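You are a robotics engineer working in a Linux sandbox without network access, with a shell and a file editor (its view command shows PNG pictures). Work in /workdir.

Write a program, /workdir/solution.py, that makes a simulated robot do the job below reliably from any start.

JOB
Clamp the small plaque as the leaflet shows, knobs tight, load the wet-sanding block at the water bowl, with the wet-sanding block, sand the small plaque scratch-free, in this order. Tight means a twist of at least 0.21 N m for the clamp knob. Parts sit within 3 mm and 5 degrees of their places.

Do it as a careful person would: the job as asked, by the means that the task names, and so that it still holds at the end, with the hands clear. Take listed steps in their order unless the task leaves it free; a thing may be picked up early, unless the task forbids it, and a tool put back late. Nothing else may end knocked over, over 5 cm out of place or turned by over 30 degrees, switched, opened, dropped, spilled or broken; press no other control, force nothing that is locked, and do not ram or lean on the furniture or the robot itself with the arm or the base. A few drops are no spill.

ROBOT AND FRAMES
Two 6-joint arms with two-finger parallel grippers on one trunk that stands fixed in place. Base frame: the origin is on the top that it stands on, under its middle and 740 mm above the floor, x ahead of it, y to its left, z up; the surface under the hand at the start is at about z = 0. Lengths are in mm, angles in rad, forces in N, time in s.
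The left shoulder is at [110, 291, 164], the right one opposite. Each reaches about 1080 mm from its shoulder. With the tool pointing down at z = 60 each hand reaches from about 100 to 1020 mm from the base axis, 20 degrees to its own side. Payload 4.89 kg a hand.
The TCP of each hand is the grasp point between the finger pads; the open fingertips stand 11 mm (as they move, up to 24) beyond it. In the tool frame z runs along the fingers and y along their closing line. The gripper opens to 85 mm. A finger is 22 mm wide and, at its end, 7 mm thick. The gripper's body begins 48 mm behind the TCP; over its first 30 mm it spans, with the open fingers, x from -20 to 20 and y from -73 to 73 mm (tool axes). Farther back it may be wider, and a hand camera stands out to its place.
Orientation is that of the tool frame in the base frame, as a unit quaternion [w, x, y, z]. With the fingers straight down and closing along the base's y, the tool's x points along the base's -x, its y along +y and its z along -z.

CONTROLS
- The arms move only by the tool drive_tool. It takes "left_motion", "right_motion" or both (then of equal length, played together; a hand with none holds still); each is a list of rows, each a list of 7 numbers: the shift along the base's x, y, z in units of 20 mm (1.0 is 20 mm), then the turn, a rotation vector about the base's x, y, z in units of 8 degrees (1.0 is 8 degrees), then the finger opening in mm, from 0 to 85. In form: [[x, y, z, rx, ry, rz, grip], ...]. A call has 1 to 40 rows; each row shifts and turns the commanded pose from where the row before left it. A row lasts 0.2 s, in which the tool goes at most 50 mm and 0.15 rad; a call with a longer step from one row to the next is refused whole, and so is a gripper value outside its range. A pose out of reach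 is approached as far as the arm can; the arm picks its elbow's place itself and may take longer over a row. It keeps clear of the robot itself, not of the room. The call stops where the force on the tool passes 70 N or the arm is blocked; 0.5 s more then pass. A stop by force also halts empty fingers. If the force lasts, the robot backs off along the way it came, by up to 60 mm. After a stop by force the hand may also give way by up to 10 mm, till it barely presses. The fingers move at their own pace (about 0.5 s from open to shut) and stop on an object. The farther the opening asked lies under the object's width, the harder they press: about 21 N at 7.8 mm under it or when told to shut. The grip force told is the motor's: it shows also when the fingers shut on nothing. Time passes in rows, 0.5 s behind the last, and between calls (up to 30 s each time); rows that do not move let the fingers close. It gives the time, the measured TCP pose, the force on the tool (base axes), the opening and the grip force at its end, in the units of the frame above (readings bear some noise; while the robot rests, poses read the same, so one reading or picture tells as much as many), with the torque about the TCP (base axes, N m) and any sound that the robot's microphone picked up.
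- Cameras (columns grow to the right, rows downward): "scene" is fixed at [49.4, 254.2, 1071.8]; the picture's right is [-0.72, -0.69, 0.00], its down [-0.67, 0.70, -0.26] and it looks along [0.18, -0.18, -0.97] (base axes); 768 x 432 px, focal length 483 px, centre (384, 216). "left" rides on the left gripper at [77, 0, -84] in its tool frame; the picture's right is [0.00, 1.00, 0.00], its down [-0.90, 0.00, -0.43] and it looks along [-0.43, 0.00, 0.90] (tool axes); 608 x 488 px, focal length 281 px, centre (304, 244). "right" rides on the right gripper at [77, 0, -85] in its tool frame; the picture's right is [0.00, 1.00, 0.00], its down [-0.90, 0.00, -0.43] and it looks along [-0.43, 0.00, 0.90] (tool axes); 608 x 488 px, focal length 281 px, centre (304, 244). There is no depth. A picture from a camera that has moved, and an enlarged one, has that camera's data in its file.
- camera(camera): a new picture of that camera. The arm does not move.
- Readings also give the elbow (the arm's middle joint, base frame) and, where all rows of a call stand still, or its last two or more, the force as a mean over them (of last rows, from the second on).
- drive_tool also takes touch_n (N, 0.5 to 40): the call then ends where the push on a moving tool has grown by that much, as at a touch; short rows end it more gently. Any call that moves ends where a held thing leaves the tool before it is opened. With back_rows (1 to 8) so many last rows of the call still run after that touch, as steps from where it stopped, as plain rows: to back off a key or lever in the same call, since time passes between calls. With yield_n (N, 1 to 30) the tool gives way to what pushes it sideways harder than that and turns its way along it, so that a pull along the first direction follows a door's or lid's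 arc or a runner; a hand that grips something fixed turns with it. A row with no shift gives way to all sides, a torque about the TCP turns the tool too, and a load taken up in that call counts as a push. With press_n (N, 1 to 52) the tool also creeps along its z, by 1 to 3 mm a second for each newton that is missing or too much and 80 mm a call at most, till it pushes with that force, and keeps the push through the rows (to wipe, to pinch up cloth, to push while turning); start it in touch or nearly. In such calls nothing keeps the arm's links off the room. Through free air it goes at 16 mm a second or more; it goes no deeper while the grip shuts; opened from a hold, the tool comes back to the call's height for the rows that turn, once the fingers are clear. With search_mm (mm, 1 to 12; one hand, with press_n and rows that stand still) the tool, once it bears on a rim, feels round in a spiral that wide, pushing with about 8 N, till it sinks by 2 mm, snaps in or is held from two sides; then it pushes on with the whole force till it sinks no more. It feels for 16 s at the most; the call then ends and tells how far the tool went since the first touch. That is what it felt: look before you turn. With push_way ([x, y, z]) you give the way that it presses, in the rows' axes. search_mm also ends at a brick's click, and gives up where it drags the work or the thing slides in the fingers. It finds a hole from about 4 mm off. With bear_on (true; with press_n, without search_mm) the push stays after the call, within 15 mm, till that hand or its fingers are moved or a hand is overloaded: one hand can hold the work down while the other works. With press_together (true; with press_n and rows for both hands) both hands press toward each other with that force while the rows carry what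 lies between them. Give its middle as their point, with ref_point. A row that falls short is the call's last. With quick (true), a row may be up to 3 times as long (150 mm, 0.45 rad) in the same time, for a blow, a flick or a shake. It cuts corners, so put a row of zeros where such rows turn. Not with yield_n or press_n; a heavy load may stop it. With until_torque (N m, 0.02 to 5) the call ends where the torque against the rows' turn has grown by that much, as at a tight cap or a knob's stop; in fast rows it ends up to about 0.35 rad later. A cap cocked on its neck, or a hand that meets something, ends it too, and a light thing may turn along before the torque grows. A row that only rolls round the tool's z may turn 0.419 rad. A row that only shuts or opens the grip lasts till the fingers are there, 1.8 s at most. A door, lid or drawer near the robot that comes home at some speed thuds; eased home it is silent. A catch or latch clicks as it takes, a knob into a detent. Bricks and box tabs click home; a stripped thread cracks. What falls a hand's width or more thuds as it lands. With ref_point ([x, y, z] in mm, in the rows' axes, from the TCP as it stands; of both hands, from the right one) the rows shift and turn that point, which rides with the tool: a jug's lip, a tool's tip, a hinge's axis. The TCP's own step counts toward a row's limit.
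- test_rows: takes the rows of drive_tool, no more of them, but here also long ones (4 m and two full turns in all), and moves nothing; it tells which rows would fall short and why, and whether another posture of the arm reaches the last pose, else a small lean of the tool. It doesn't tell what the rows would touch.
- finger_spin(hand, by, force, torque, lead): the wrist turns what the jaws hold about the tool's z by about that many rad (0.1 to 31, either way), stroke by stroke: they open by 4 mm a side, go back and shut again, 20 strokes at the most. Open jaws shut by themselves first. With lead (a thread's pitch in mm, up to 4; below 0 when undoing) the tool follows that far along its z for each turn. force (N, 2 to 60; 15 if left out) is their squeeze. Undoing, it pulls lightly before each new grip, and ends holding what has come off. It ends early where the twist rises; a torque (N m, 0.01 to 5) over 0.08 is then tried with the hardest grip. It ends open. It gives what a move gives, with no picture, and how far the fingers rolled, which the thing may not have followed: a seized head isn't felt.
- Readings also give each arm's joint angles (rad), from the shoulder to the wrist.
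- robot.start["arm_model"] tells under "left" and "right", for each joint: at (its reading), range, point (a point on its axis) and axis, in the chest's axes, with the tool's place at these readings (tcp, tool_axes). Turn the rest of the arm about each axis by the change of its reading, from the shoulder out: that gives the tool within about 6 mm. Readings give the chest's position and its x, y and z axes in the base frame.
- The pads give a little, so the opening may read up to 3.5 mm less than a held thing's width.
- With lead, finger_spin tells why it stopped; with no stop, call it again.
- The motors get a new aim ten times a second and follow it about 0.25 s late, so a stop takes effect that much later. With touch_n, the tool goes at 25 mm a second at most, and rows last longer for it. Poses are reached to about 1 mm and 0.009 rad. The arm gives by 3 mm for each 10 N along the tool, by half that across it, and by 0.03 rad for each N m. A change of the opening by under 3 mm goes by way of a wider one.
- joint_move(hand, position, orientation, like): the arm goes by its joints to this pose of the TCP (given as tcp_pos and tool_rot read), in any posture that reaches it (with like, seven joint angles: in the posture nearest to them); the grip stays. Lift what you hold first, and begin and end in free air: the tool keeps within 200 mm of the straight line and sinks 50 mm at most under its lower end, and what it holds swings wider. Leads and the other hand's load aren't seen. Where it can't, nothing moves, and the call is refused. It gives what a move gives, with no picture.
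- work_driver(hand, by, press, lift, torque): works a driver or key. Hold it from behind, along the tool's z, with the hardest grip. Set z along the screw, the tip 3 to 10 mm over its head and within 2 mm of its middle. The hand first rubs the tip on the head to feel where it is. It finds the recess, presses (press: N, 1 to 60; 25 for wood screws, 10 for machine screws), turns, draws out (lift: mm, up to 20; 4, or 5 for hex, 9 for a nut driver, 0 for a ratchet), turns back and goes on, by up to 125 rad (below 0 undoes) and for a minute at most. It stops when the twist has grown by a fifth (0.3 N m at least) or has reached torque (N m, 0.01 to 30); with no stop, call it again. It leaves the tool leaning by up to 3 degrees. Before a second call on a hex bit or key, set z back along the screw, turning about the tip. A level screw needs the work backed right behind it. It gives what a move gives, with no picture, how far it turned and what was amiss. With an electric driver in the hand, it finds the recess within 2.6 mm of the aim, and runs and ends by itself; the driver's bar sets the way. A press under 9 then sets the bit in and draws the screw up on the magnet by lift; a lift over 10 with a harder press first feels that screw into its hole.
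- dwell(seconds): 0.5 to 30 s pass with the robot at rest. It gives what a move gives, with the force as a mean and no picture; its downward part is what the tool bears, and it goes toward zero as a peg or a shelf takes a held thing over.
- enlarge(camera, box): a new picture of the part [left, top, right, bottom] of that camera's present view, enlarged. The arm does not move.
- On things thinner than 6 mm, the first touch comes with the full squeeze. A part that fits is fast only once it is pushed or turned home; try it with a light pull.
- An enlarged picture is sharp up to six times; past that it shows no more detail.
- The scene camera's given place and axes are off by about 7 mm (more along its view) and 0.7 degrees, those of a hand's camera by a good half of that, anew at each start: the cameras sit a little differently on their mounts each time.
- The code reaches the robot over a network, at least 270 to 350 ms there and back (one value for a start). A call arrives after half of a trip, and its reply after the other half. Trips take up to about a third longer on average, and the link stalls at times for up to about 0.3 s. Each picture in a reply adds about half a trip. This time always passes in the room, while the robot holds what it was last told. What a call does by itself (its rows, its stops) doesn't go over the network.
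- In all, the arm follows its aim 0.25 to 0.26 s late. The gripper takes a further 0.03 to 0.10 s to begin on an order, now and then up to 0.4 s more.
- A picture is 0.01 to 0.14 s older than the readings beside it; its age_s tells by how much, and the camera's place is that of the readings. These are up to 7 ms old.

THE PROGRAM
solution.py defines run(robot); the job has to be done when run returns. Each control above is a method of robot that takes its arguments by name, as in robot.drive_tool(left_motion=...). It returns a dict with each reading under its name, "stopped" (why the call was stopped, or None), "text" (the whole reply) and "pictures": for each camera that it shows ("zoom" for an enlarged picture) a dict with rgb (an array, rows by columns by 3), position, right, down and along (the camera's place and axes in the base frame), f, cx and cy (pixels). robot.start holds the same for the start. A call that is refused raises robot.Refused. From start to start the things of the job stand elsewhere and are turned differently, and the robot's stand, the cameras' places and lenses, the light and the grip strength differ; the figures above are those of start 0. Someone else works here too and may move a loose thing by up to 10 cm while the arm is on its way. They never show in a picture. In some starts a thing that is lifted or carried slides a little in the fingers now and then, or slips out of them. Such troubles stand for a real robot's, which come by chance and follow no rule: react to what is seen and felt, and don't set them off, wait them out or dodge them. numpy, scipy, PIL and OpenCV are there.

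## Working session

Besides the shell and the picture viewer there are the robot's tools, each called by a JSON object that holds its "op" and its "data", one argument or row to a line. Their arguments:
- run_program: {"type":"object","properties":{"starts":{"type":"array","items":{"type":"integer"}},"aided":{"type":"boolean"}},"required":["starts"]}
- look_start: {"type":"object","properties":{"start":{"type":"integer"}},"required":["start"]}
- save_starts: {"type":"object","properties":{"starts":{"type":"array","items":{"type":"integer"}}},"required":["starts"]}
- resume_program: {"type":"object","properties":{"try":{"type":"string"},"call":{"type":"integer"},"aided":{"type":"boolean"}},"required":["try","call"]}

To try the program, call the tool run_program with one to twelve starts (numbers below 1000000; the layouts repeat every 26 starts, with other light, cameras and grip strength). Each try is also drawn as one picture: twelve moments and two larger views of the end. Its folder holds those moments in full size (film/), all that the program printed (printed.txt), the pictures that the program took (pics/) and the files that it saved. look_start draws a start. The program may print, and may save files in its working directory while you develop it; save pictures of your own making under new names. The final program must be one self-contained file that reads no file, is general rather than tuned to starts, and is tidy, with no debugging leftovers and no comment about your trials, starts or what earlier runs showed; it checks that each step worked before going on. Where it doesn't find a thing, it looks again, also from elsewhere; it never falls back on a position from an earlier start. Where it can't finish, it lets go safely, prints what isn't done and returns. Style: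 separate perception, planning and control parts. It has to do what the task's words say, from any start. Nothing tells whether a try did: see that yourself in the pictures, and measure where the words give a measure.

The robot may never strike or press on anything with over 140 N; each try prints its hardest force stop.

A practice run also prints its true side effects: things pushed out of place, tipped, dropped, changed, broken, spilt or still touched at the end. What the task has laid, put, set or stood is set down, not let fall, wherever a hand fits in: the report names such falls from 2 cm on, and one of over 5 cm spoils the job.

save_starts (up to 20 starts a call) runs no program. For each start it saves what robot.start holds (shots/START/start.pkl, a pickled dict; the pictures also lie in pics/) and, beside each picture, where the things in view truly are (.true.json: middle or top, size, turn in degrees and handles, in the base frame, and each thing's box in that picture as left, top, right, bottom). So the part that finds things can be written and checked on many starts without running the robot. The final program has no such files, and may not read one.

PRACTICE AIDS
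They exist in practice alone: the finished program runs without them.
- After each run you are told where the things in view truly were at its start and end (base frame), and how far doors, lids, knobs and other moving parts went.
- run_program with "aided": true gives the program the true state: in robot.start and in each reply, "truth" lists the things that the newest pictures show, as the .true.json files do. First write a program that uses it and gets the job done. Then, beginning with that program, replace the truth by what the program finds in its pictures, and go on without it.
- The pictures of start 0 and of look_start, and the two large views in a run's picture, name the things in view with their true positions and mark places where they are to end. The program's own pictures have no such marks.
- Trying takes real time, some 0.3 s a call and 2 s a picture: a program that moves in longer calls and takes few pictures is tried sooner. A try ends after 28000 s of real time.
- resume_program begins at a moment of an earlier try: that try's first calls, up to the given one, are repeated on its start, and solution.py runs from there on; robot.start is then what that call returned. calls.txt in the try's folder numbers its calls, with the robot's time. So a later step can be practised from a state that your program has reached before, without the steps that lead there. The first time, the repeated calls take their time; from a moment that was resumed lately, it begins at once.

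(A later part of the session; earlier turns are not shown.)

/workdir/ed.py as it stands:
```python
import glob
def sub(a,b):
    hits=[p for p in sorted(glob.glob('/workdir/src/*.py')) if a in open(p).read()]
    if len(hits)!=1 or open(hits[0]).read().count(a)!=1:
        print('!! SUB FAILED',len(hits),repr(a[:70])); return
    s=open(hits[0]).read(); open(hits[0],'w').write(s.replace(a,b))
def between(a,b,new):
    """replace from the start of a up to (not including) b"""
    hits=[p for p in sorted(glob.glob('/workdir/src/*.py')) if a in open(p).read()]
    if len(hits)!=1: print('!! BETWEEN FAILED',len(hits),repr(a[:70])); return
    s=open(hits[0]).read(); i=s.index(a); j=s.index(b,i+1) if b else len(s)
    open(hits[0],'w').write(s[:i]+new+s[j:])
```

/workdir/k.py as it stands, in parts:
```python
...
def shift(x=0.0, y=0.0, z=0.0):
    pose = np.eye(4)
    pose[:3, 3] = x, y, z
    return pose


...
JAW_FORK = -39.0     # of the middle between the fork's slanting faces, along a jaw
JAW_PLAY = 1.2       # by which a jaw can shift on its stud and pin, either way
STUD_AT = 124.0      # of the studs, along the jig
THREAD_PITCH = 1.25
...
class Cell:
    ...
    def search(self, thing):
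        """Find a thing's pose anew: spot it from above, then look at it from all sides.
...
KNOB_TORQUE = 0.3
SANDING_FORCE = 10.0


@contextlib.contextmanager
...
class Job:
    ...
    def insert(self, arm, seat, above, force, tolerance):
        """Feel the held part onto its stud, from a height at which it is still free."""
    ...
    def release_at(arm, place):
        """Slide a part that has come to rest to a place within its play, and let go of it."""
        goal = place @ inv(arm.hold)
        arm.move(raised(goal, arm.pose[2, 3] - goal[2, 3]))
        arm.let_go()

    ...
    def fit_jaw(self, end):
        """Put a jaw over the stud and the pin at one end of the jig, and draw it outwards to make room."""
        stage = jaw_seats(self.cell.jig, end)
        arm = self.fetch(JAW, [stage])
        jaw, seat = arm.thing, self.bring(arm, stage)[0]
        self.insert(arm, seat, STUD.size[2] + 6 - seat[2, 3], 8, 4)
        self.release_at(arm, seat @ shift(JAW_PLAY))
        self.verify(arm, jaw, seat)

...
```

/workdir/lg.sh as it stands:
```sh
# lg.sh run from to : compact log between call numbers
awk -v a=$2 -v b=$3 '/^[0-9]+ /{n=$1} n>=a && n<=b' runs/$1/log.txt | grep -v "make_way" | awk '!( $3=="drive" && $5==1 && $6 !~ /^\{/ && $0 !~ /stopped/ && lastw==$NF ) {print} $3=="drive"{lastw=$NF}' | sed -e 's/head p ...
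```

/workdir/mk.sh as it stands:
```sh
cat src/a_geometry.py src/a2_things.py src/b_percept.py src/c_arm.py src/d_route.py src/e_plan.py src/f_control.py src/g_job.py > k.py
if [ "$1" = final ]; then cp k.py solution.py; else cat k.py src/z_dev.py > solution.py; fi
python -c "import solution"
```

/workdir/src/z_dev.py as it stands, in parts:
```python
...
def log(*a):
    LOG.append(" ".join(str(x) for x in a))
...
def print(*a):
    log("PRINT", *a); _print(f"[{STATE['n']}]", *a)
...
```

{"op": "run_program", "data": {
  "starts": [300022,41,51,55,42,400013,46,50],
  "aided": true
}}

```text
start 300022: the program ran to its end; ended at 952 s after 369 calls; force stops 0; side effects: none; picture: runs/036_start300022/film.png
truly, at the start (base frame, mm): small plaque middle [212.0, 335.0, 9.0], turned 33.0 degrees; jig jaw middle [443.0, 191.0, 6.0], turned -166.0 degrees; jig jaw middle [383.0, -49.0, 6.0], turned 0.0 degrees; clamp knob middle [417.0, 24.0, 10.0], turned -124.0 degrees; clamp knob middle [439.0, -143.0, 10.0], turned 150.0 degrees; wet-sanding block middle [446.0, 318.0, 21.0], turned -75.0 degrees; water bowl middle [240.0, 491.0, 22.0], turned -168.0 degrees; sanding leaflet middle [622.0, 144.0, 133.0], turned -88.0 degrees; orange t-shirt middle [354.0, -267.0, 31.0]
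truly, at the end (base frame, mm): small plaque middle [295.0, 155.0, 25.0], turned -90.0 degrees; jig jaw middle [295.0, 252.0, 22.0], turned 90.0 degrees; jig jaw middle [295.0, 59.0, 22.0], turned -90.0 degrees; clamp knob middle [295.0, 279.0, 38.0], turned -141.0 degrees; clamp knob middle [295.0, 31.0, 38.0], turned 119.0 degrees; wet-sanding block middle [446.0, 317.0, 21.0], turned -74.0 degrees; water bowl middle [240.0, 491.0, 22.0], turned -168.0 degrees; sanding leaflet middle [622.0, 144.0, 133.0], turned -88.0 degrees; orange t-shirt middle [354.0, -267.0, 31.0]
[206] Setback (lay the plaque between the jaws): the plaque slipped out of the fingers.
[241] Setback (lay the plaque between the jaws): the plaque slipped out of the fingers.
[276] Setback (lay the plaque between the jaws): the plaque slipped out of the fingers.

start 41: the program ran to its end; ended at 929 s after 315 calls; force stops 0; side effects: none; picture: runs/036_start41/film.png
truly, at the start (base frame, mm): small plaque middle [36.0, 285.0, 9.0], turned -178.0 degrees; jig jaw middle [71.0, -121.0, 6.0], turned -152.0 degrees; jig jaw middle [60.0, 116.0, 6.0], turned -150.0 degrees; clamp knob middle [340.0, -111.0, 10.0], turned 65.0 degrees; clamp knob middle [289.0, -173.0, 10.0], turned -41.0 degrees; wet-sanding block middle [302.0, 199.0, 21.0], turned 20.0 degrees; water bowl middle [312.0, 461.0, 22.0], turned 54.0 degrees; sanding leaflet middle [507.0, 33.0, 133.0], turned -89.0 degrees
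truly, at the end (base frame, mm): small plaque middle [195.0, 105.0, 25.0], turned 90.0 degrees; jig jaw middle [196.0, 8.0, 22.0], turned -90.0 degrees; jig jaw middle [194.0, 202.0, 22.0], turned 90.0 degrees; clamp knob middle [195.0, 229.0, 38.0], turned 41.0 degrees; clamp knob middle [195.0, -19.0, 38.0], turned -58.0 degrees; wet-sanding block middle [303.0, 200.0, 21.0], turned 19.0 degrees; water bowl middle [312.0, 461.0, 22.0], turned 54.0 degrees; sanding leaflet middle [507.0, 33.0, 133.0], turned -89.0 degrees; orange t-shirt middle [253.0, -317.0, 31.0]

start 51: the program ran to its end; ended at 903 s after 307 calls; force stops 0; side effects: none; picture: runs/036_start51/film.png
truly, at the start (base frame, mm): small plaque middle [318.0, 568.0, 9.0], turned -175.0 degrees; jig jaw middle [132.0, 2.0, 6.0], turned 14.0 degrees; jig jaw middle [154.0, 267.0, 6.0], turned -68.0 degrees; clamp knob middle [437.0, 128.0, 10.0], turned -126.0 degrees; clamp knob middle [346.0, 76.0, 10.0], turned 50.0 degrees; wet-sanding block middle [393.0, 464.0, 21.0], turned -66.0 degrees; water bowl middle [128.0, 614.0, 22.0], turned 7.0 degrees; orange t-shirt middle [353.0, -117.0, 31.0]; sanding leaflet middle [586.0, 274.0, 133.0], turned -91.0 degrees
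truly, at the end (base frame, mm): small plaque middle [295.0, 305.0, 25.0], turned -90.0 degrees; jig jaw middle [296.0, 208.0, 22.0], turned -90.0 degrees; jig jaw middle [295.0, 402.0, 22.0], turned 90.0 degrees; clamp knob middle [295.0, 429.0, 38.0], turned -147.0 degrees; clamp knob middle [295.0, 181.0, 38.0], turned 30.0 degrees; wet-sanding block middle [391.0, 463.0, 21.0], turned -66.0 degrees; water bowl middle [128.0, 614.0, 22.0], turned 7.0 degrees; sanding leaflet middle [586.0, 274.0, 133.0], turned -91.0 degrees; orange t-shirt middle [353.0, -117.0, 31.0]
[208] Setback (lay the plaque between the jaws): the plaque is no longer where it was.

start 55: the program ran to its end; ended at 821 s after 278 calls; force stops 0; side effects: none; picture: runs/036_start55/film.png
truly, at the start (base frame, mm): small plaque middle [370.0, 310.0, 9.0], turned 1.0 degrees; jig jaw middle [129.0, -10.0, 6.0], turned 173.0 degrees; jig jaw middle [214.0, -217.0, 6.0], turned 89.0 degrees; clamp knob middle [410.0, 22.0, 10.0], turned 139.0 degrees; clamp knob middle [416.0, -74.0, 10.0], turned -124.0 degrees; wet-sanding block middle [429.0, 133.0, 21.0], turned -161.0 degrees; water bowl middle [352.0, 446.0, 22.0], turned 80.0 degrees; sanding leaflet middle [598.0, 193.0, 133.0], turned -86.0 degrees
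truly, at the end (base frame, mm): small plaque middle [295.0, 105.0, 25.0], turned 91.0 degrees; jig jaw middle [294.0, 202.0, 22.0], turned 90.0 degrees; jig jaw middle [294.0, 9.0, 22.0], turned -90.0 degrees; clamp knob middle [295.0, 229.0, 38.0], turned 123.0 degrees; clamp knob middle [295.0, -19.0, 38.0], turned -151.0 degrees; wet-sanding block middle [428.0, 133.0, 21.0], turned -161.0 degrees; water bowl middle [352.0, 446.0, 22.0], turned 80.0 degrees; sanding leaflet middle [598.0, 193.0, 133.0], turned -86.0 degrees; orange t-shirt middle [353.0, -317.0, 31.0]

start 42: the program ran to its end; ended at 786 s after 272 calls; force stops 0; side effects: none; picture: runs/036_start42/film.png
truly, at the start (base frame, mm): small plaque middle [235.0, 358.0, 9.0], turned -173.0 degrees; jig jaw middle [208.0, -134.0, 6.0], turned -121.0 degrees; jig jaw middle [123.0, 64.0, 6.0], turned -30.0 degrees; clamp knob middle [425.0, -26.0, 10.0], turned -23.0 degrees; clamp knob middle [418.0, -139.0, 10.0], turned 107.0 degrees; wet-sanding block middle [433.0, 100.0, 21.0], turned -61.0 degrees; water bowl middle [333.0, 495.0, 22.0], turned -85.0 degrees; sanding leaflet middle [610.0, 215.0, 133.0], turned -85.0 degrees
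truly, at the end (base frame, mm): small plaque middle [295.0, 104.0, 25.0], turned -90.0 degrees; jig jaw middle [295.0, 8.0, 22.0], turned -90.0 degrees; jig jaw middle [294.0, 202.0, 22.0], turned 90.0 degrees; clamp knob middle [295.0, 229.0, 38.0], turned -54.0 degrees; clamp knob middle [295.0, -19.0, 38.0], turned 93.0 degrees; wet-sanding block middle [433.0, 99.0, 21.0], turned -61.0 degrees; water bowl middle [333.0, 495.0, 22.0], turned -85.0 degrees; sanding leaflet middle [610.0, 215.0, 133.0], turned -85.0 degrees; orange t-shirt middle [353.0, -317.0, 31.0]

start 400013: the program ran to its end; ended at 1073 s after 417 calls; force stops 0; side effects: none; picture: runs/036_start400013/film.png
truly, at the start (base frame, mm): small plaque middle [370.0, 310.0, 9.0], turned 1.0 degrees; jig jaw middle [129.0, -10.0, 6.0], turned 173.0 degrees; jig jaw middle [214.0, -217.0, 6.0], turned 89.0 degrees; clamp knob middle [410.0, 22.0, 10.0], turned 139.0 degrees; clamp knob middle [416.0, -74.0, 10.0], turned -124.0 degrees; wet-sanding block middle [429.0, 133.0, 21.0], turned -161.0 degrees; water bowl middle [352.0, 446.0, 22.0], turned 80.0 degrees; sanding leaflet middle [598.0, 193.0, 133.0], turned -86.0 degrees; orange t-shirt middle [353.0, -317.0, 31.0]
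truly, at the end (base frame, mm): small plaque middle [294.0, 105.0, 25.0], turned 91.0 degrees; jig jaw middle [295.0, 8.0, 22.0], turned -90.0 degrees; jig jaw middle [294.0, 202.0, 22.0], turned 90.0 degrees; clamp knob middle [295.0, 229.0, 38.0], turned 117.0 degrees; clamp knob middle [295.0, -19.0, 38.0], turned -150.0 degrees; wet-sanding block middle [429.0, 133.0, 21.0], turned -161.0 degrees; water bowl middle [352.0, 446.0, 22.0], turned 80.0 degrees; sanding leaflet middle [598.0, 193.0, 133.0], turned -86.0 degrees; orange t-shirt middle [353.0, -317.0, 31.0]
[83] Setback (fit the first jaw): the jig jaw is no longer where it was.
[159] Setback (fit the second jaw): the jig jaw slipped out of the fingers.
[230] Setback (fit the second jaw): something is in the way of the jig jaw.

start 46: the program ran to its end; ended at 876 s after 309 calls; force stops 0; side effects: none; picture: runs/036_start46/film.png
truly, at the start (base frame, mm): small plaque middle [250.0, 414.0, 9.0], turned 3.0 degrees; jig jaw middle [107.0, 132.0, 6.0], turned -45.0 degrees; jig jaw middle [121.0, 7.0, 6.0], turned 104.0 degrees; clamp knob middle [421.0, 148.0, 10.0], turned 168.0 degrees; clamp knob middle [401.0, 9.0, 10.0], turned 1.0 degrees; wet-sanding block middle [407.0, 222.0, 21.0], turned 91.0 degrees; water bowl middle [456.0, 537.0, 22.0], turned -109.0 degrees; sanding leaflet middle [584.0, 205.0, 133.0], turned -90.0 degrees; orange t-shirt middle [353.0, -217.0, 31.0]
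truly, at the end (base frame, mm): small plaque middle [296.0, 205.0, 25.0], turned 90.0 degrees; jig jaw middle [295.0, 302.0, 22.0], turned 90.0 degrees; jig jaw middle [295.0, 109.0, 22.0], turned -91.0 degrees; clamp knob middle [295.0, 329.0, 38.0], turned 147.0 degrees; clamp knob middle [295.0, 81.0, 38.0], turned -57.0 degrees; wet-sanding block middle [408.0, 222.0, 21.0], turned 91.0 degrees; water bowl middle [456.0, 537.0, 22.0], turned -109.0 degrees; sanding leaflet middle [584.0, 205.0, 133.0], turned -90.0 degrees; orange t-shirt middle [353.0, -217.0, 31.0]
[83] Setback (fit the first jaw): the jig jaw is no longer where it was.

start 50: the program ran to its end; ended at 879 s after 313 calls; force stops 0; side effects: none; picture: runs/036_start50/film.png
truly, at the start (base frame, mm): small plaque middle [317.0, 605.0, 9.0], turned 167.0 degrees; jig jaw middle [125.0, 218.0, 6.0], turned -138.0 degrees; jig jaw middle [333.0, 142.0, 6.0], turned 6.0 degrees; clamp knob middle [383.0, 319.0, 10.0], turned 172.0 degrees; clamp knob middle [464.0, 357.0, 10.0], turned -64.0 degrees; wet-sanding block middle [473.0, 680.0, 21.0], turned -134.0 degrees; water bowl middle [86.0, 736.0, 22.0], turned 35.0 degrees; orange t-shirt middle [353.0, -17.0, 31.0]
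truly, at the end (base frame, mm): small plaque middle [295.0, 405.0, 25.0], turned 91.0 degrees; jig jaw middle [296.0, 308.0, 22.0], turned -90.0 degrees; jig jaw middle [295.0, 502.0, 22.0], turned 90.0 degrees; clamp knob middle [295.0, 529.0, 38.0], turned 140.0 degrees; clamp knob middle [295.0, 281.0, 38.0], turned -85.0 degrees; wet-sanding block middle [475.0, 679.0, 21.0], turned -134.0 degrees; water bowl middle [86.0, 736.0, 22.0], turned 35.0 degrees; sanding leaflet middle [622.0, 405.0, 133.0], turned -92.0 degrees; orange t-shirt middle [353.0, -17.0, 31.0]
[216] Setback (lay the plaque between the jaws): the plaque slipped out of the fingers.
```

```bash
cd /workdir; grep -c "leant" runs/036_*/log.txt | tr '\n' ' '; python - <<'E'
import glob,re
import numpy as np
for f in sorted(glob.glob('runs/036*/log.txt')):
    t=open(f).read()
    m=re.findall(r"fit measure_pocket jig jaw \S+ -> \(([-\d.]+),([-\d.]+),[-\d.]+\|([-\d.]+)",t)
    a=np.array(m[:2],float); a=a[np.argsort(a[:,1])]
    v=re.findall(r"fit verify (?:jig jaw|plaque) \(([-\d.]+),([-\d.]+)\S+ -> \(([-\d.]+),([-\d.]+)",t)
    print(round(a[1,1]-a[0,1],1),round(a[0,2]+90,1),round(a[1,2]-90,1),f.split('/')[1],[(round(float(c)-float(a_),1),round(float(d)-float(b),1)) for a_,b,c,d in v], re.findall(r"wall now (\d+)",t))
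E
for r in 036_start300022 036_start55 036_start46; do echo == $r; grep -B3 -A1 "w 70.*$" runs/$r/log.txt | grep -A2 "press_n': 8" | sed -e 's/head pan, tilt: [^|]*|\?//' | cut -c1-130 | head -8; done; sh lg.sh 036_start400013 205 235 170 | grep -v camera
```

```text
runs/036_start300022/log.txt:0 runs/036_start400013/log.txt:0 runs/036_start41/log.txt:0 runs/036_start42/log.txt:0 runs/036_start46/log.txt:0 runs/036_start50/log.txt:0 runs/036_start51/log.txt:0 runs/036_start55/log.txt:0 193.2 -0.3 0.2 036_start300022 [(0.6, 0.2), (0.4, -0.2), (-0.2, -0.8)] ['606']
193.6 0.0 0.1 036_start400013 [(-0.1, 0.1), (-0.2, -0.3), (-1.0, -0.2)] ['554']
194.3 0.0 0.0 036_start41 [(-1.0, 0.1), (0.1, -0.8), (0.1, -0.5)] ['556']
194.9 -0.1 -0.1 036_start42 [(-0.3, 0.3), (-0.2, -0.2), (-1.2, -0.9)] ['556']
193.3 -1.1 0.0 036_start46 [(0.2, 0.1), (0.2, 0.8), (0.1, -0.2)] ['656']
194.3 -0.1 0.1 036_start50 [(-0.1, 0.4), (0.4, -0.2), (0.2, 0.4)] ['856']
193.6 0.2 0.0 036_start51 [(0.3, 0.5), (0.6, -0.3), (-0.3, -0.5)] ['757']
192.1 -0.4 -0.1 036_start55 [(-0.5, 0.2), (-0.4, 0.2), (-0.6, 0.3)] ['555']
== 036_start300022
94 t183 drive r 3 {'press_n': 8, 'search_mm': 3} (294.8,280.5,38.0|91.1|0.3,1.5) f [-6.6, 3.0, 7.0] w 52.0 the right tool went sin
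95 t184 drive r 1  (295.3,280.6,37.8|90.2|-0.1,1.5) f [-5.6, 0.7, 6.7] w 52.0 
96 t186 drive r 1  (295.2,280.6,37.8|90.2|0.0,1.6) f [0.3, 0.1, 1.1] w 70.4 
--
120 t229 drive r 3 {'press_n': 8, 'search_mm': 3} (294.1,31.4,39.0|-90.4|0.2,0.6) f [0.6, 0.8, 0.0] w 52.1 the right tool went sin
121 t230 drive r 1  (295.1,30.7,39.4|-90.4|0.2,1.1) f [-0.2, 1.5, 0.5] w 52.1 
122 t231 drive r 1  (295.7,29.5,38.9|-90.4|0.2,1.2) f [-0.7, -0.4, 0.3] w 70.4 
== 036_start55
91 t170 drive r 3 {'press_n': 8, 'search_mm': 3} (295.5,229.8,38.8|89.1|-0.1,0.7) f [0.8, -0.3, 1.9] w 51.7 the right tool went si
92 t172 drive r 1  (294.7,230.1,39.2|89.7|-0.2,0.6) f [1.9, -1.9, 0.8] w 51.7 
93 t173 drive r 1  (294.2,231.1,38.8|89.7|-0.1,0.7) f [-0.2, -0.4, -0.7] w 70.5 
--
123 t240 drive r 3 {'press_n': 8, 'search_mm': 3} (293.8,-18.9,39.5|-91.5|-0.2,-0.5) f [14.2, -7.9, 5.8] w 51.9 the right tool wen
124 t241 drive r 1  (294.0,-19.3,39.5|-90.3|-0.2,0.5) f [8.9, 0.8, 4.2] w 51.9 
125 t243 drive r 1  (294.2,-19.4,39.6|-90.3|-0.1,0.6) f [0.7, 0.9, 0.2] w 70.5 
== 036_start46
125 t229 drive r 3 {'press_n': 8, 'search_mm': 3} (295.3,329.7,38.2|90.3|0.0,1.6) f [0.0, -0.4, 1.2] w 52.0 the right tool went si
126 t230 drive r 1  (295.3,330.0,38.3|90.2|0.0,1.9) f [-0.2, -7.3, 2.0] w 52.0 
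127 t232 drive r 1  (295.2,329.8,38.3|90.2|0.0,1.9) f [-0.7, -0.5, 0.1] w 70.4 
--
151 t289 drive r 3 {'press_n': 8, 'search_mm': 3} (294.9,81.7,37.7|-91.1|-0.3,1.5) f [-4.4, -8.8, 9.6] w 52.3 the right tool went 
152 t290 drive r 1  (295.1,81.7,37.8|-90.9|-0.2,1.5) f [-2.3, 0.6, 8.9] w 52.3 
153 t292 drive r 1  (295.0,81.4,37.7|-90.8|-0.2,1.5) f [-0.2, -0.4, 0.1] w 70.3 
205 t367 r 20  (70.7,-13.0,119.1|60.1|-0.0,-0.5) f [0.3, -0.7, -0.2] w 84.9 
  fit locate jig jaw [70.7 42.8  6.5] [0.0] -> (70.6,40.5,0.0|173.0|0.0,0.0) up [0. 0. 1.] seen 0.78 sup 0.80 true [70.0, 41.0, 6.0] 173.0 0
208 t373 r 13  (159.8,55.6,259.2|150.0|0.0,0.4) f [0.3, 0.2, -0.1] w 84.9 
  fit locate jig jaw [70.9 42.8  6.5] [0.0] -> (69.0,39.6,0.0|172.8|0.0,0.0) up [0. 0. 1.] seen 0.77 sup 1.00 true [70.0, 41.0, 6.0] 173.0 0
>> take right jig jaw cost 2.4 RELAY grasp (-19.3,0.0,24.7|0.0|0.0,-12.0)
210 t380 r 1  (159.6,55.6,259.5|150.0|-0.1,0.3) f [-0.5, -0.1, -0.8] w 69.8 
212 t382 r 6  (90.0,36.7,115.3|173.1|0.3,-12.2) f [0.8, 0.1, 0.8] w 69.8 
  fit confirm jig jaw (70.6,40.5,0.0|173.0|0.0,0.0) -> (70.4,40.4,0.0|173.1|0.0,0.0) seen 0.74 sup 1.00 true [70.0, 41.0, 6.0] 173.0 0
215 t385 r 4  (89.3,38.2,71.0|173.1|0.0,-12.0) f [1.0, -0.2, -0.1] w 69.8 
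216 t390 r 19 {'touch_n': 6} (89.6,39.2,24.8|173.1|-0.1,-12.0) f [-0.7, 0.0, -0.4] w 69.8 
  fit confirm jig jaw (70.4,40.4,0.0|173.1|0.0,0.0) -> (70.4,40.6,0.0|173.1|0.0,0.0) seen 0.67 sup 1.00 true [70.0, 41.0, 6.0] 173.0 0
219 t393 r 1  (89.1,38.5,24.6|173.1|-0.1,-12.0) f [0.5, -1.0, 0.6] w 52.1 
220 t396 r 7  (90.5,38.8,96.2|173.3|-0.2,-11.5) f [1.7, 0.9, -1.0] w 52.3 
>> put_down right 
>> bring right 
222 t398 r 3  (158.6,38.5,96.8|179.9|0.4,-12.3) f [0.5, -0.5, 0.0] w 52.3 
  fit check_hold jig jaw (139.7,38.4,72.3|179.9|0.4,-0.3) -> (153.8,39.0,68.3|-179.5|0.0,38.5) seen 0.37 sup 0.97 true [147.0, 38.0, 62.0] 180.0 50
224 t401 r 7  (161.8,39.7,75.3|179.6|0.5,-50.9) f [0.5, -0.3, -1.3] w 52.3 
229 t411 r 27 {'touch_n': 3} (162.1,40.3,30.5|179.6|0.4,-50.6) f [0.3, 0.4, -0.2] w 52.0 STOP20 touch
230 t412 r 10 {'touch_n': 3} (162.1,40.5,30.0|179.6|0.4,-50.6) f [-1.6, -2.4, 7.8] w 52.0 STOP2 touch
PRINT Setback (fit the second jaw): something is in the way of the jig jaw.
231 t414 r 6  (160.9,40.9,93.1|179.6|0.4,-50.7) f [0.5, 0.1, 0.0] w 52.0 
>> put_down right 
>> bring right 
>> put_down right 
>> bring right 
>> put_down right 
>> bring right 
>> put_down right 
>> bring right 
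>> put_down right 
>> bring right 
>> put_down right 
>> bring right 
>> put_down right 
>> bring right 
232 t420 r 40 {'touch_n': 3} (161.4,40.8,30.3|179.6|0.5,-50.7) f [0.2, -0.3, -1.6] w 52.0 STOP26 touch
233 t422 r 1  (161.5,40.9,30.3|179.6|0.5,-50.7) f [0.3, -0.5, 0.0] w 70.4 
234 t424 r 8  (161.4,40.0,117.2|179.6|0.5,-50.7) f [0.4, 0.2, -0.4] w 70.4 
>> search 
```

```bash
cd /workdir; cat > e11.py <<'E'
import sys; sys.path.insert(0,'/workdir')
from ed import *
sub('''JAW_PLAY = 1.2       # by which a jaw can shift on its stud and pin, either way
''','')
sub('''SANDING_FORCE = 10.0
''','''SANDING_FORCE = 10.0
JAW_PULL = 2.5    # takes up a jaw's play on its stud; two jaws that sit inwards leave the plaque no room
''')
sub('seat @ shift(JAW_PLAY)','seat @ shift(JAW_PULL)')
sub('''"""Slide a part that has come to rest to a place within its play, and let go of it."""''','''"""Slide a part that has come to rest towards a place, as far as its play allows, and let go of it."""''')
E
python e11.py; sh mk.sh
```

```text
(no output)
```

{"op": "run_program", "data": {
  "starts": [55,34,52,45,39,38,200010,100037],
  "aided": true
}}

```text
start 55: the program ran to its end; ended at 823 s after 266 calls; force stops 0; side effects: none; picture: runs/037_start55/film.png
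truly, at the start (base frame, mm): small plaque middle [370.0, 310.0, 9.0], turned 1.0 degrees; jig jaw middle [129.0, -10.0, 6.0], turned 173.0 degrees; jig jaw middle [214.0, -217.0, 6.0], turned 89.0 degrees; clamp knob middle [410.0, 22.0, 10.0], turned 139.0 degrees; clamp knob middle [416.0, -74.0, 10.0], turned -124.0 degrees; wet-sanding block middle [429.0, 133.0, 21.0], turned -161.0 degrees; water bowl middle [352.0, 446.0, 22.0], turned 80.0 degrees; sanding leaflet middle [598.0, 193.0, 133.0], turned -86.0 degrees
truly, at the end (base frame, mm): small plaque middle [295.0, 104.0, 25.0], turned 90.0 degrees; jig jaw middle [295.0, 202.0, 22.0], turned 90.0 degrees; jig jaw middle [295.0, 8.0, 22.0], turned -90.0 degrees; clamp knob middle [295.0, 229.0, 38.0], turned 115.0 degrees; clamp knob middle [295.0, -19.0, 38.0], turned -137.0 degrees; wet-sanding block middle [428.0, 133.0, 21.0], turned -161.0 degrees; water bowl middle [352.0, 446.0, 22.0], turned 80.0 degrees; sanding leaflet middle [598.0, 193.0, 133.0], turned -86.0 degrees; orange t-shirt middle [353.0, -317.0, 31.0]

start 34: the program ran to its end; ended at 802 s after 259 calls; force stops 0; side effects: none; picture: runs/037_start34/film.png
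truly, at the start (base frame, mm): small plaque middle [212.0, 335.0, 9.0], turned 33.0 degrees; jig jaw middle [443.0, 191.0, 6.0], turned -166.0 degrees; jig jaw middle [383.0, -49.0, 6.0], turned 0.0 degrees; clamp knob middle [417.0, 23.0, 10.0], turned -124.0 degrees; clamp knob middle [439.0, -143.0, 10.0], turned 150.0 degrees; wet-sanding block middle [446.0, 318.0, 21.0], turned -75.0 degrees; water bowl middle [240.0, 491.0, 22.0], turned -168.0 degrees; sanding leaflet middle [622.0, 144.0, 133.0], turned -88.0 degrees; orange t-shirt middle [353.0, -267.0, 31.0]
truly, at the end (base frame, mm): small plaque middle [296.0, 154.0, 25.0], turned 90.0 degrees; jig jaw middle [295.0, 252.0, 22.0], turned 90.0 degrees; jig jaw middle [294.0, 58.0, 22.0], turned -90.0 degrees; clamp knob middle [295.0, 279.0, 38.0], turned -148.0 degrees; clamp knob middle [295.0, 31.0, 38.0], turned 136.0 degrees; wet-sanding block middle [446.0, 318.0, 21.0], turned -75.0 degrees; sanding leaflet middle [622.0, 144.0, 133.0], turned -88.0 degrees; orange t-shirt middle [353.0, -267.0, 31.0]

start 52: the program ran to its end; ended at 840 s after 265 calls; force stops 0; side effects: none; picture: runs/037_start52/film.png
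truly, at the start (base frame, mm): small plaque middle [282.0, 331.0, 9.0], turned 44.0 degrees; jig jaw middle [185.0, -153.0, 6.0], turned 68.0 degrees; jig jaw middle [120.0, 96.0, 6.0], turned 0.0 degrees; clamp knob middle [281.0, -119.0, 10.0], turned 140.0 degrees; clamp knob middle [378.0, -134.0, 10.0], turned 137.0 degrees; wet-sanding block middle [406.0, 215.0, 21.0], turned 159.0 degrees; water bowl middle [343.0, 492.0, 22.0], turned -76.0 degrees; sanding leaflet middle [564.0, 157.0, 133.0], turned -91.0 degrees
truly, at the end (base frame, mm): small plaque middle [295.0, 105.0, 25.0], turned 90.0 degrees; jig jaw middle [296.0, 8.0, 22.0], turned -90.0 degrees; jig jaw middle [295.0, 202.0, 22.0], turned 90.0 degrees; clamp knob middle [295.0, 229.0, 38.0], turned 128.0 degrees; clamp knob middle [295.0, -19.0, 38.0], turned 114.0 degrees; wet-sanding block middle [406.0, 216.0, 21.0], turned 159.0 degrees; water bowl middle [343.0, 492.0, 22.0], turned -76.0 degrees; sanding leaflet middle [564.0, 157.0, 133.0], turned -91.0 degrees; orange t-shirt middle [353.0, -317.0, 31.0]

start 45: the program ran to its end; ended at 868 s after 295 calls; force stops 0; side effects: none; picture: runs/037_start45/film.png
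truly, at the start (base frame, mm): small plaque middle [127.0, 230.0, 9.0], turned 13.0 degrees; jig jaw middle [178.0, -68.0, 6.0], turned -110.0 degrees; jig jaw middle [141.0, 51.0, 6.0], turned -61.0 degrees; clamp knob middle [420.0, 3.0, 10.0], turned 13.0 degrees; clamp knob middle [348.0, -129.0, 10.0], turned 86.0 degrees; wet-sanding block middle [417.0, 118.0, 21.0], turned 25.0 degrees; water bowl middle [365.0, 445.0, 22.0], turned -107.0 degrees; sanding leaflet middle [599.0, 163.0, 133.0], turned -84.0 degrees; orange t-shirt middle [353.0, -317.0, 31.0]
truly, at the end (base frame, mm): small plaque middle [296.0, 106.0, 25.0], turned 90.0 degrees; jig jaw middle [295.0, 8.0, 22.0], turned -90.0 degrees; jig jaw middle [296.0, 202.0, 22.0], turned 90.0 degrees; clamp knob middle [295.0, 229.0, 38.0], turned -3.0 degrees; clamp knob middle [295.0, -19.0, 38.0], turned 60.0 degrees; wet-sanding block middle [415.0, 118.0, 21.0], turned 25.0 degrees; water bowl middle [365.0, 445.0, 22.0], turned -107.0 degrees; sanding leaflet middle [599.0, 163.0, 133.0], turned -84.0 degrees; orange t-shirt middle [353.0, -317.0, 31.0]
[80] Setback (fit the first jaw): the jig jaw is no longer where it was.

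start 39: the program ran to its end; ended at 814 s after 269 calls; force stops 0; side effects: none; picture: runs/037_start39/film.png
truly, at the start (base frame, mm): small plaque middle [311.0, 537.0, 9.0], turned -32.0 degrees; jig jaw middle [421.0, 240.0, 6.0], turned 103.0 degrees; clamp knob middle [393.0, 121.0, 10.0], turned 146.0 degrees; clamp knob middle [507.0, 126.0, 10.0], turned 17.0 degrees; wet-sanding block middle [415.0, 407.0, 21.0], turned 163.0 degrees; water bowl middle [111.0, 667.0, 22.0], turned 121.0 degrees; orange t-shirt middle [353.0, -117.0, 31.0]
truly, at the end (base frame, mm): small plaque middle [295.0, 305.0, 25.0], turned -90.0 degrees; jig jaw middle [294.0, 208.0, 22.0], turned -90.0 degrees; jig jaw middle [295.0, 402.0, 22.0], turned 90.0 degrees; clamp knob middle [295.0, 429.0, 38.0], turned 135.0 degrees; clamp knob middle [295.0, 181.0, 38.0], turned 0.0 degrees; wet-sanding block middle [415.0, 407.0, 21.0], turned 163.0 degrees; water bowl middle [111.0, 667.0, 22.0], turned 121.0 degrees; sanding leaflet middle [611.0, 411.0, 133.0], turned -87.0 degrees; orange t-shirt middle [353.0, -117.0, 31.0]

start 38: the program ran to its end; ended at 792 s after 255 calls; force stops 0; side effects: none; picture: runs/037_start38/film.png
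truly, at the start (base frame, mm): small plaque middle [202.0, 337.0, 9.0], turned -179.0 degrees; jig jaw middle [121.0, -146.0, 6.0], turned -57.0 degrees; jig jaw middle [322.0, -160.0, 6.0], turned 60.0 degrees; clamp knob middle [376.0, 126.0, 10.0], turned -76.0 degrees; clamp knob middle [385.0, -1.0, 10.0], turned 37.0 degrees; wet-sanding block middle [328.0, 321.0, 21.0], turned 114.0 degrees; water bowl middle [236.0, 479.0, 22.0], turned -132.0 degrees; sanding leaflet middle [537.0, 67.0, 133.0], turned -90.0 degrees; orange t-shirt middle [303.0, -317.0, 31.0]
truly, at the end (base frame, mm): small plaque middle [244.0, 105.0, 25.0], turned -91.0 degrees; jig jaw middle [246.0, 8.0, 22.0], turned -90.0 degrees; jig jaw middle [245.0, 202.0, 22.0], turned 90.0 degrees; clamp knob middle [245.0, 229.0, 38.0], turned -107.0 degrees; clamp knob middle [245.0, -19.0, 38.0], turned 22.0 degrees; wet-sanding block middle [328.0, 320.0, 21.0], turned 114.0 degrees; water bowl middle [236.0, 479.0, 22.0], turned -132.0 degrees; sanding leaflet middle [537.0, 67.0, 133.0], turned -90.0 degrees; orange t-shirt middle [303.0, -317.0, 31.0]

start 200010: the program ran to its end; ended at 1085 s after 438 calls; force stops 0; side effects: none; picture: runs/037_start200010/film.png
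truly, at the start (base frame, mm): small plaque middle [110.0, 234.0, 9.0], turned 58.0 degrees; jig jaw middle [135.0, 53.0, 6.0], turned 136.0 degrees; jig jaw middle [119.0, -69.0, 6.0], turned -38.0 degrees; clamp knob middle [256.0, -86.0, 10.0], turned 14.0 degrees; clamp knob middle [386.0, -133.0, 10.0], turned -38.0 degrees; wet-sanding block middle [384.0, 292.0, 21.0], turned -8.0 degrees; water bowl middle [359.0, 430.0, 22.0], turned -142.0 degrees; sanding leaflet middle [594.0, 83.0, 133.0], turned -93.0 degrees
truly, at the end (base frame, mm): small plaque middle [295.0, 105.0, 25.0], turned 90.0 degrees; jig jaw middle [295.0, 202.0, 22.0], turned 90.0 degrees; jig jaw middle [296.0, 8.0, 22.0], turned -90.0 degrees; clamp knob middle [295.0, 229.0, 38.0], turned 3.0 degrees; clamp knob middle [295.0, -19.0, 38.0], turned -65.0 degrees; wet-sanding block middle [384.0, 292.0, 21.0], turned -9.0 degrees; water bowl middle [359.0, 430.0, 22.0], turned -142.0 degrees; sanding leaflet middle [594.0, 83.0, 133.0], turned -93.0 degrees; orange t-shirt middle [353.0, -317.0, 31.0]
[88] Setback (fit the first jaw): the jig jaw slipped out of the fingers.
[121] Setback (fit the first jaw): the jig jaw slipped out of the fingers.
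[156] Setback (fit the first jaw): the jig jaw slipped out of the fingers.
[186] Setback (fit the first jaw): the jig jaw slipped out of the fingers.
[282] Setback (tighten the first knob): the clamp knob is no longer where it was.

start 100037: the program ran to its end; ended at 1777 s after 711 calls; force stops 0; side effects: none; picture: runs/037_start100037/film.png
truly, at the start (base frame, mm): small plaque middle [36.0, 285.0, 9.0], turned -178.0 degrees; jig jaw middle [71.0, -121.0, 6.0], turned -152.0 degrees; jig jaw middle [60.0, 116.0, 6.0], turned -150.0 degrees; clamp knob middle [340.0, -111.0, 10.0], turned 65.0 degrees; clamp knob middle [289.0, -173.0, 10.0], turned -41.0 degrees; wet-sanding block middle [302.0, 199.0, 21.0], turned 20.0 degrees; water bowl middle [312.0, 461.0, 22.0], turned 54.0 degrees; sanding leaflet middle [507.0, 33.0, 133.0], turned -89.0 degrees
truly, at the end (base frame, mm): small plaque middle [196.0, 105.0, 25.0], turned -90.0 degrees; jig jaw middle [195.0, 8.0, 22.0], turned -90.0 degrees; jig jaw middle [195.0, 202.0, 22.0], turned 90.0 degrees; clamp knob middle [195.0, 229.0, 38.0], turned -108.0 degrees; clamp knob middle [195.0, -19.0, 38.0], turned -60.0 degrees; wet-sanding block middle [302.0, 200.0, 21.0], turned 20.0 degrees; water bowl middle [312.0, 461.0, 22.0], turned 54.0 degrees; sanding leaflet middle [507.0, 33.0, 133.0], turned -89.0 degrees; orange t-shirt middle [251.0, -318.0, 28.0]
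[148] Setback (tighten the first knob): the clamp knob slipped out of the fingers.
[238] Setback (tighten the first knob): the clamp knob slipped out of the fingers.
[296] Setback (tighten the first knob): the clamp knob slipped out of the fingers.
[526] Setback (lay the plaque between the jaws): the right hand does not get to its place.
[547] Setback (lay the plaque between the jaws): something is in the way of the plaque.
```

```bash
cd /workdir; grep -c "leant" runs/037_*/log.txt | tr '\n' ' '; echo; python - <<'E'
import glob,re
import numpy as np
for f in sorted(glob.glob('runs/037*/log.txt')):
    t=open(f).read()
    m=re.findall(r"fit measure_pocket jig jaw \S+ -> \(([-\d.]+),([-\d.]+),[-\d.]+\|([-\d.]+)",t)
    a=np.array(m[:2],float); a=a[np.argsort(a[:,1])]
    v=re.findall(r"fit verify (?:jig jaw|plaque) \(([-\d.]+),([-\d.]+)\S+ -> \(([-\d.]+),([-\d.]+)",t)
    L=t.split('\n'); F=[]
    for i,l in enumerate(L):
        if "'press_n': 8" in l and 'press_n' not in L[i+1]: F.append(re.search(r" f (\[.*?\])",L[i+1])[1])
    print(round(a[1,1]-a[0,1],1),round(a[0,2]+90,1),round(a[1,2]-90,1),f.split('/')[1],[(round(float(c)-float(a_),1),round(float(d)-float(b),1)) for a_,b,c,d in v], F)
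E
sh lg.sh 037_start100037 490 600 185 | grep -v "camera\|sup 0.[0-6]"
```

```text
runs/037_start100037/log.txt:0 runs/037_start200010/log.txt:0 runs/037_start34/log.txt:0 runs/037_start38/log.txt:0 runs/037_start39/log.txt:0 runs/037_start45/log.txt:0 runs/037_start52/log.txt:0 runs/037_start55/log.txt:0 
193.7 -0.1 -0.1 037_start100037 [(-0.1, 0.6), (0.1, -0.1), (0.7, -0.4)] ['[-1.8, -5.9, 1.5]', '[-2.0, 8.5, -0.1]']
193.3 0.0 0.2 037_start200010 [(0.3, 0.5), (0.6, -0.5), (0.6, 0.2)] ['[-2.0, -5.7, 2.5]', '[0.3, 7.8, -0.2]']
194.0 -0.2 0.0 037_start34 [(-0.7, 0.5), (-0.9, -0.3), (0.3, -0.2)] ['[-0.7, -8.0, 2.8]', '[4.9, 7.6, 6.5]']
193.1 0.5 0.6 037_start38 [(0.6, 0.3), (0.5, -0.6), (-1.3, -0.1)] ['[1.2, -6.5, 1.3]', '[-4.2, 7.6, 7.2]']
193.4 -0.3 -0.1 037_start39 [(0.3, 0.1), (-0.6, -0.2), (-0.1, 0.0)] ['[-1.1, -8.0, 1.4]', '[1.1, 10.4, 6.7]']
193.6 0.5 -0.2 037_start45 [(0.3, 0.3), (-0.2, -1.1), (0.7, 0.6)] ['[-2.0, -8.8, 1.5]', '[-0.2, 5.8, -2.2]']
193.7 0.1 -0.1 037_start52 [(0.4, 0.7), (0.3, -0.4), (-0.1, 0.6)] ['[-0.3, -7.2, 2.5]', '[-3.5, 12.1, 4.1]']
193.0 -0.1 0.1 037_start55 [(0.0, 0.0), (-0.3, -0.4), (0.0, -0.1)] ['[-0.7, -7.3, 6.0]', '[0.8, 8.4, -1.5]']
490 t1165 r 2  (192.7,-19.1,84.0|-29.8|-0.0,-1.2) f [-0.9, -0.4, -0.3] w 31.9 
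494 t1170 r 11 {'touch_n': 3} (193.3,-18.7,69.6|-29.9|0.1,-0.8) f [0.7, -0.1, 0.1] w 31.9 STOP8 touch
495 t1175 r 3 {'press_n': 6, 'search_mm': 3} (193.9,-18.1,66.8|-29.8|-0.0,-1.2) f [0.1, -0.6, 0.5] w 31.9 went [0.0, 0.0, 0.0] | STOP3 it sank and bears again, or is held from two sides
496 t1177 r 1  (193.9,-18.1,66.8|-29.8|-0.0,-1.2) f [0.7, -0.2, -1.0] w 49.6 
500 t1242 finge r 0 {'hand': 'right', 'by': 19, 'lead': 1.25, 'torque': 0.3} (195.1,-18.3,63.9|-100.0|0.1,0.3) f [-1.2, 0.5, 0.1] w 47.6 fingers rolled: 16.93 | strokes: 6
501 t1304 finge r 0 {'hand': 'right', 'by': 19, 'lead': 1.25, 'torque': 0.3} (194.7,-20.4,62.4|-100.1|-0.0,0.2) f [-0.8, 0.1, -0.7] w 47.6 fingers rolled: 15.708 | strokes: 6
502 t1339 finge r 0 {'hand': 'right', 'by': 19, 'lead': 1.25, 'torque': 0.3} (194.9,-19.1,61.9|8.3|0.4,-0.6) f [0.5, 0.3, -0.6] w 47.6 fingers rolled: 4.992 | strokes: 4 | stopped: the 
503 t1341 r 5  (195.8,-19.7,116.1|8.3|0.4,-0.7) f [-0.5, -0.2, 0.3] w 47.6 
>> persist measure the place between the jaws 
>> measure_pocket
505 t1347 r 24  (194.8,105.9,151.3|-179.8|0.0,0.2) f [-0.9, -0.3, 0.2] w 47.6 
506 t1348 r 1  (194.9,105.9,151.3|-180.0|-0.1,0.2) f [0.6, 0.6, 0.0] w 85.0 
509 t1356 r 25  (195.6,105.3,148.0|-0.3|0.2,-0.1) f [0.4, -0.2, -0.3] w 85.0 
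  fit measure_pocket jig jaw (194.7,8.5,16.0|-90.2|0.0,0.0) -> (194.5,8.3,16.0|-90.1|0.0,0.0) seen 0.85 sup 0.92 true [195.0, 8.0, 22.0] -90.0 0
  fit measure_pocket jig jaw (195.3,201.5,16.0|89.8|0.0,0.0) -> (195.4,202.0,16.0|89.9|0.0,0.0) seen 0.85 sup 0.97 true [195.0, 202.0, 22.0] 90.0 0
  pocket (194.9,105.1,16.4|-90.3|0.0,0.0) jig (195.0,105.0,0.0|89.8|0.0,0.0) wall now 556.4299315712324
>> persist lay the plaque between the jaws 
>> take right plaque cost 6.5 RELAY grasp (44.3,0.0,24.7|-180.0|-0.0,-12.0)
512 t1370 l 23  (196.3,488.9,680.3|90.2|-0.1,-0.1) f [0.8, 0.6, 0.0] w 85.2 
513 t1371 r 1  (195.6,105.3,147.9|-0.2|0.2,-0.1) f [0.0, -0.5, 0.0] w 70.3 
515 t1375 r 9  (-13.7,289.8,115.5|2.2|-0.2,-11.9) f [0.2, -0.8, -0.2] w 70.3 
  fit confirm plaque (32.0,288.7,0.0|-177.8|0.0,0.0) -> (36.2,284.7,0.0|-178.0|0.0,0.0) seen 1.00 sup 0.99 true [36.0, 285.0, 9.0] -178.0 0
518 t1377 r 4  (-8.8,280.5,67.1|2.2|0.1,-12.3) f [0.4, 0.6, 0.8] w 70.3 
520 t1383 r 19 {'touch_n': 6} (-7.7,283.9,46.1|1.8|0.2,-11.9) f [-0.5, 1.0, -0.4] w 70.3 
  fit confirm plaque (36.2,284.7,0.0|-178.0|0.0,0.0) -> (37.0,284.7,0.0|-178.0|0.0,0.0) seen 1.00 sup 1.00 true [36.0, 285.0, 9.0] -178.0 0
522 t1385 r 2  (-7.7,283.9,46.1|1.8|0.2,-11.9) f [0.0, 0.1, -0.9] w 70.3 right hand out of reach, approached as far as the arm can: row 1 (row 1: the arm would meet the robot's body; sh
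523 t1386 r 2  (-7.7,283.9,46.1|1.8|0.2,-11.9) f [0.9, -0.4, 0.8] w 70.3 right hand out of reach, approached as far as the arm can: row 1 (row 1: the arm would meet the robot's body; sh
524 t1387 r 2  (-7.7,283.9,46.1|1.8|0.2,-11.9) f [-0.1, -0.2, -0.4] w 70.3 right hand out of reach, approached as far as the arm can: row 1 (row 1: the arm would meet the robot's body; 
525 t1388 r 2  (-7.7,283.9,46.1|1.8|0.2,-11.9) f [0.0, 0.2, 0.1] w 70.3 right hand out of reach, approached as far as the arm can: row 1 (row 1: the arm would meet the robot's body; sho
526 t1389 r 2  (-7.7,283.9,46.1|1.8|0.2,-11.9) f [-0.6, -0.1, -0.2] w 70.3 right hand out of reach, approached as far as the arm can: row 1 (row 1: the arm would meet the robot's body; 
PRINT Setback (lay the plaque between the jaws): the right hand does not get to its place.
527 t1392 r 6  (-6.3,282.6,114.7|2.0|0.1,-11.9) f [-0.2, -0.8, 0.1] w 70.3 
>> take right plaque cost 6.5 RELAY grasp (48.5,0.0,25.5|-180.0|-0.0,-24.0)
529 t1400 r 2  (-12.2,283.6,116.5|1.8|-0.0,-23.7) f [0.9, 0.1, 0.6] w 70.3 
  fit confirm plaque (37.0,284.7,0.0|-178.0|0.0,0.0) -> (36.9,284.6,0.0|-178.3|0.0,0.0) seen 1.00 sup 1.00 true [36.0, 285.0, 9.0] -178.0 0
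532 t1403 r 4  (-10.6,282.9,69.8|1.9|-0.2,-24.4) f [0.6, -0.7, 1.3] w 70.3 
533 t1408 r 18 {'touch_n': 6} (-12.8,282.5,26.3|1.8|0.3,-24.1) f [0.4, 0.5, -0.4] w 70.3 
  fit confirm plaque (36.9,284.6,0.0|-178.3|0.0,0.0) -> (37.4,284.6,0.0|-178.0|0.0,0.0) seen 1.00 sup 1.00 true [36.0, 285.0, 9.0] -178.0 0
536 t1412 r 1  (-11.3,283.3,25.5|1.8|-0.4,-23.9) f [-0.1, -0.2, -0.3] w 52.1 
537 t1414 r 7  (-10.7,284.3,95.2|1.8|-0.4,-23.8) f [-0.9, -0.5, -0.7] w 52.1 
>> put_down right 
>> bring right 
538 test right right hand would fall short: row 7, 8, 9, 10, 11, 12, 13 (row 7: the arm would meet the robot's body; short by 26.0 mm and 0.105 rad; another posture of the arm reaches t
540 t1419 r 14  (138.9,-92.4,100.7|-89.9|0.4,-23.9) f [0.0, -0.2, -1.8] w 52.1 
  fit check_hold plaque (139.2,-141.1,75.2|90.2|-0.4,0.0) -> (138.1,-139.3,90.2|89.1|-0.6,13.6) seen 0.39 sup 0.72 true [139.0, -140.0, 84.0] 90.0 1
542 t1422 r 3  (141.3,-96.1,77.0|-88.9|-0.0,-10.3) f [0.8, -0.6, -0.9] w 52.1 
546 t1429 r 27 {'touch_n': 3} (140.6,-97.5,50.8|-88.9|-0.2,-10.3) f [0.5, 0.7, -1.5] w 52.1 STOP12 touch
547 t1430 r 17 {'touch_n': 3} (140.7,-97.6,50.7|-88.9|-0.2,-10.1) f [0.3, 1.0, -0.4] w 52.1 STOP2 touch
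PRINT Setback (lay the plaque between the jaws): something is in the way of the plaque.
548 t1432 r 4  (142.1,-97.6,93.7|-88.9|-0.2,-10.3) f [0.1, -0.3, -1.0] w 52.1 
>> put_down right 
>> bring right 
550 t1436 r 13  (-5.6,286.2,91.8|2.8|0.4,-10.2) f [0.4, -0.5, -2.1] w 52.1 
  fit check_hold plaque (37.5,287.5,70.5|-178.1|-0.4,-0.1) -> (37.7,288.4,54.2|-177.3|-0.4,-13.2) seen 0.78 sup 1.00 true [37.0, 289.0, 65.0] -177.0 13
552 t1438 r 3  (-15.0,280.4,82.9|2.3|-0.0,-23.5) f [-0.1, -0.4, -0.6] w 52.1 
554 t1445 r 27 {'touch_n': 3} (-14.0,282.8,25.5|2.3|-0.1,-23.5) f [0.4, -0.2, 0.8] w 52.1 STOP25 touch
555 t1446 r 1  (-13.9,282.7,25.5|2.3|0.2,-23.3) f [0.2, 0.0, 0.1] w 70.5 
556 t1449 r 8  (-14.4,282.2,116.4|2.3|0.2,-23.3) f [0.3, -1.0, -0.1] w 70.5 
>> search 
558 t1455 r 15  (249.7,-40.7,339.1|44.9|0.1,-0.3) f [-0.3, 0.6, -0.6] w 70.5 
560 t1459 l 14  (220.7,358.4,260.4|-0.2|-0.1,0.1) f [0.0, 0.9, 0.7] w 85.2 
563 t1466 l 21  (220.2,354.2,260.4|150.3|0.3,-0.2) f [-0.2, 0.3, 0.1] w 85.2 
566 t1474 l 34  (219.3,358.1,260.7|-100.1|-0.5,-0.0) f [-0.9, 0.2, 0.1] w 85.2 
569 t1478 r 7  (159.4,56.0,258.7|-0.2|-0.3,0.2) f [-0.1, 0.1, 0.5] w 70.5 
570 t1479 r 1  (159.5,55.8,258.6|0.0|0.0,0.3) f [-0.4, 0.0, -1.5] w 85.2 
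573 t1486 r 21  (158.9,55.3,263.9|150.1|0.1,-0.2) f [-0.4, -0.1, 0.6] w 85.2 
  fit locate plaque [ 18.6 280.    9. ] [0.0] -> (35.3,285.2,0.0|-177.2|0.0,0.0) up [0. 0. 1.] seen 0.63 sup 0.98 true [34.0, 285.0, 9.0] -177.0 0
576 t1496 l 40  (193.1,489.7,679.6|89.9|0.2,-0.1) f [0.3, 0.7, 0.1] w 85.2 
579 t1503 r 21  (-47.4,280.5,116.7|-0.3|-0.2,-0.1) f [-0.4, -0.7, -0.1] w 85.2 
582 t1509 r 17  (52.7,224.6,122.5|120.4|0.0,0.2) f [0.5, 0.2, 0.2] w 85.2 
585 t1513 r 9  (82.7,250.2,119.7|-179.8|-0.0,-0.1) f [0.1, -0.4, 0.6] w 85.2 
588 t1518 r 17  (-14.5,221.3,120.2|59.8|-0.3,0.0) f [-0.4, 1.1, 0.0] w 85.2 
  fit locate plaque [ 18.6 280.    9. ] [0.0] -> (33.9,284.5,0.0|-177.4|0.0,0.0) up [0. 0. 1.] seen 0.87 sup 0.95 true [34.0, 285.0, 9.0] -177.0 0
>> take right plaque cost 6.7 RELAY grasp (51.6,0.0,25.4|0.0|0.0,34.0)
590 t1528 r 1  (-14.3,221.3,120.1|59.9|-0.4,0.1) f [-0.7, -0.4, -0.8] w 70.3 
592 t1533 r 22  (-19.2,283.0,116.0|-177.8|0.1,34.0) f [0.9, -0.5, 0.2] w 70.3 
  fit confirm plaque (33.9,284.5,0.0|-177.4|0.0,0.0) -> (34.2,283.9,0.0|-177.8|0.0,0.0) seen 1.00 sup 1.00 true [34.0, 285.0, 9.0] -177.0 0
595 t1536 r 4  (-17.0,282.8,69.6|-177.5|0.2,34.1) f [-0.9, 1.0, 0.2] w 70.3 
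596 t1541 r 18 {'touch_n': 6} (-18.5,282.7,24.7|-178.0|0.0,34.1) f [0.8, 0.5, 0.3] w 70.3 
  fit confirm plaque (34.2,283.9,0.0|-177.8|0.0,0.0) -> (33.6,284.3,0.0|-177.8|0.0,0.0) seen 1.00 sup 1.00 true [34.0, 285.0, 9.0] -177.0 0
599 t1544 r 1  (-17.9,281.7,25.1|-178.1|0.1,34.0) f [0.3, 0.7, -0.1] w 52.2 
600 t1547 r 7  (-20.2,281.9,97.4|-178.1|0.2,33.9) f [-0.4, -0.7, -1.3] w 52.2 
>> put_down right 
>> bring right 
```

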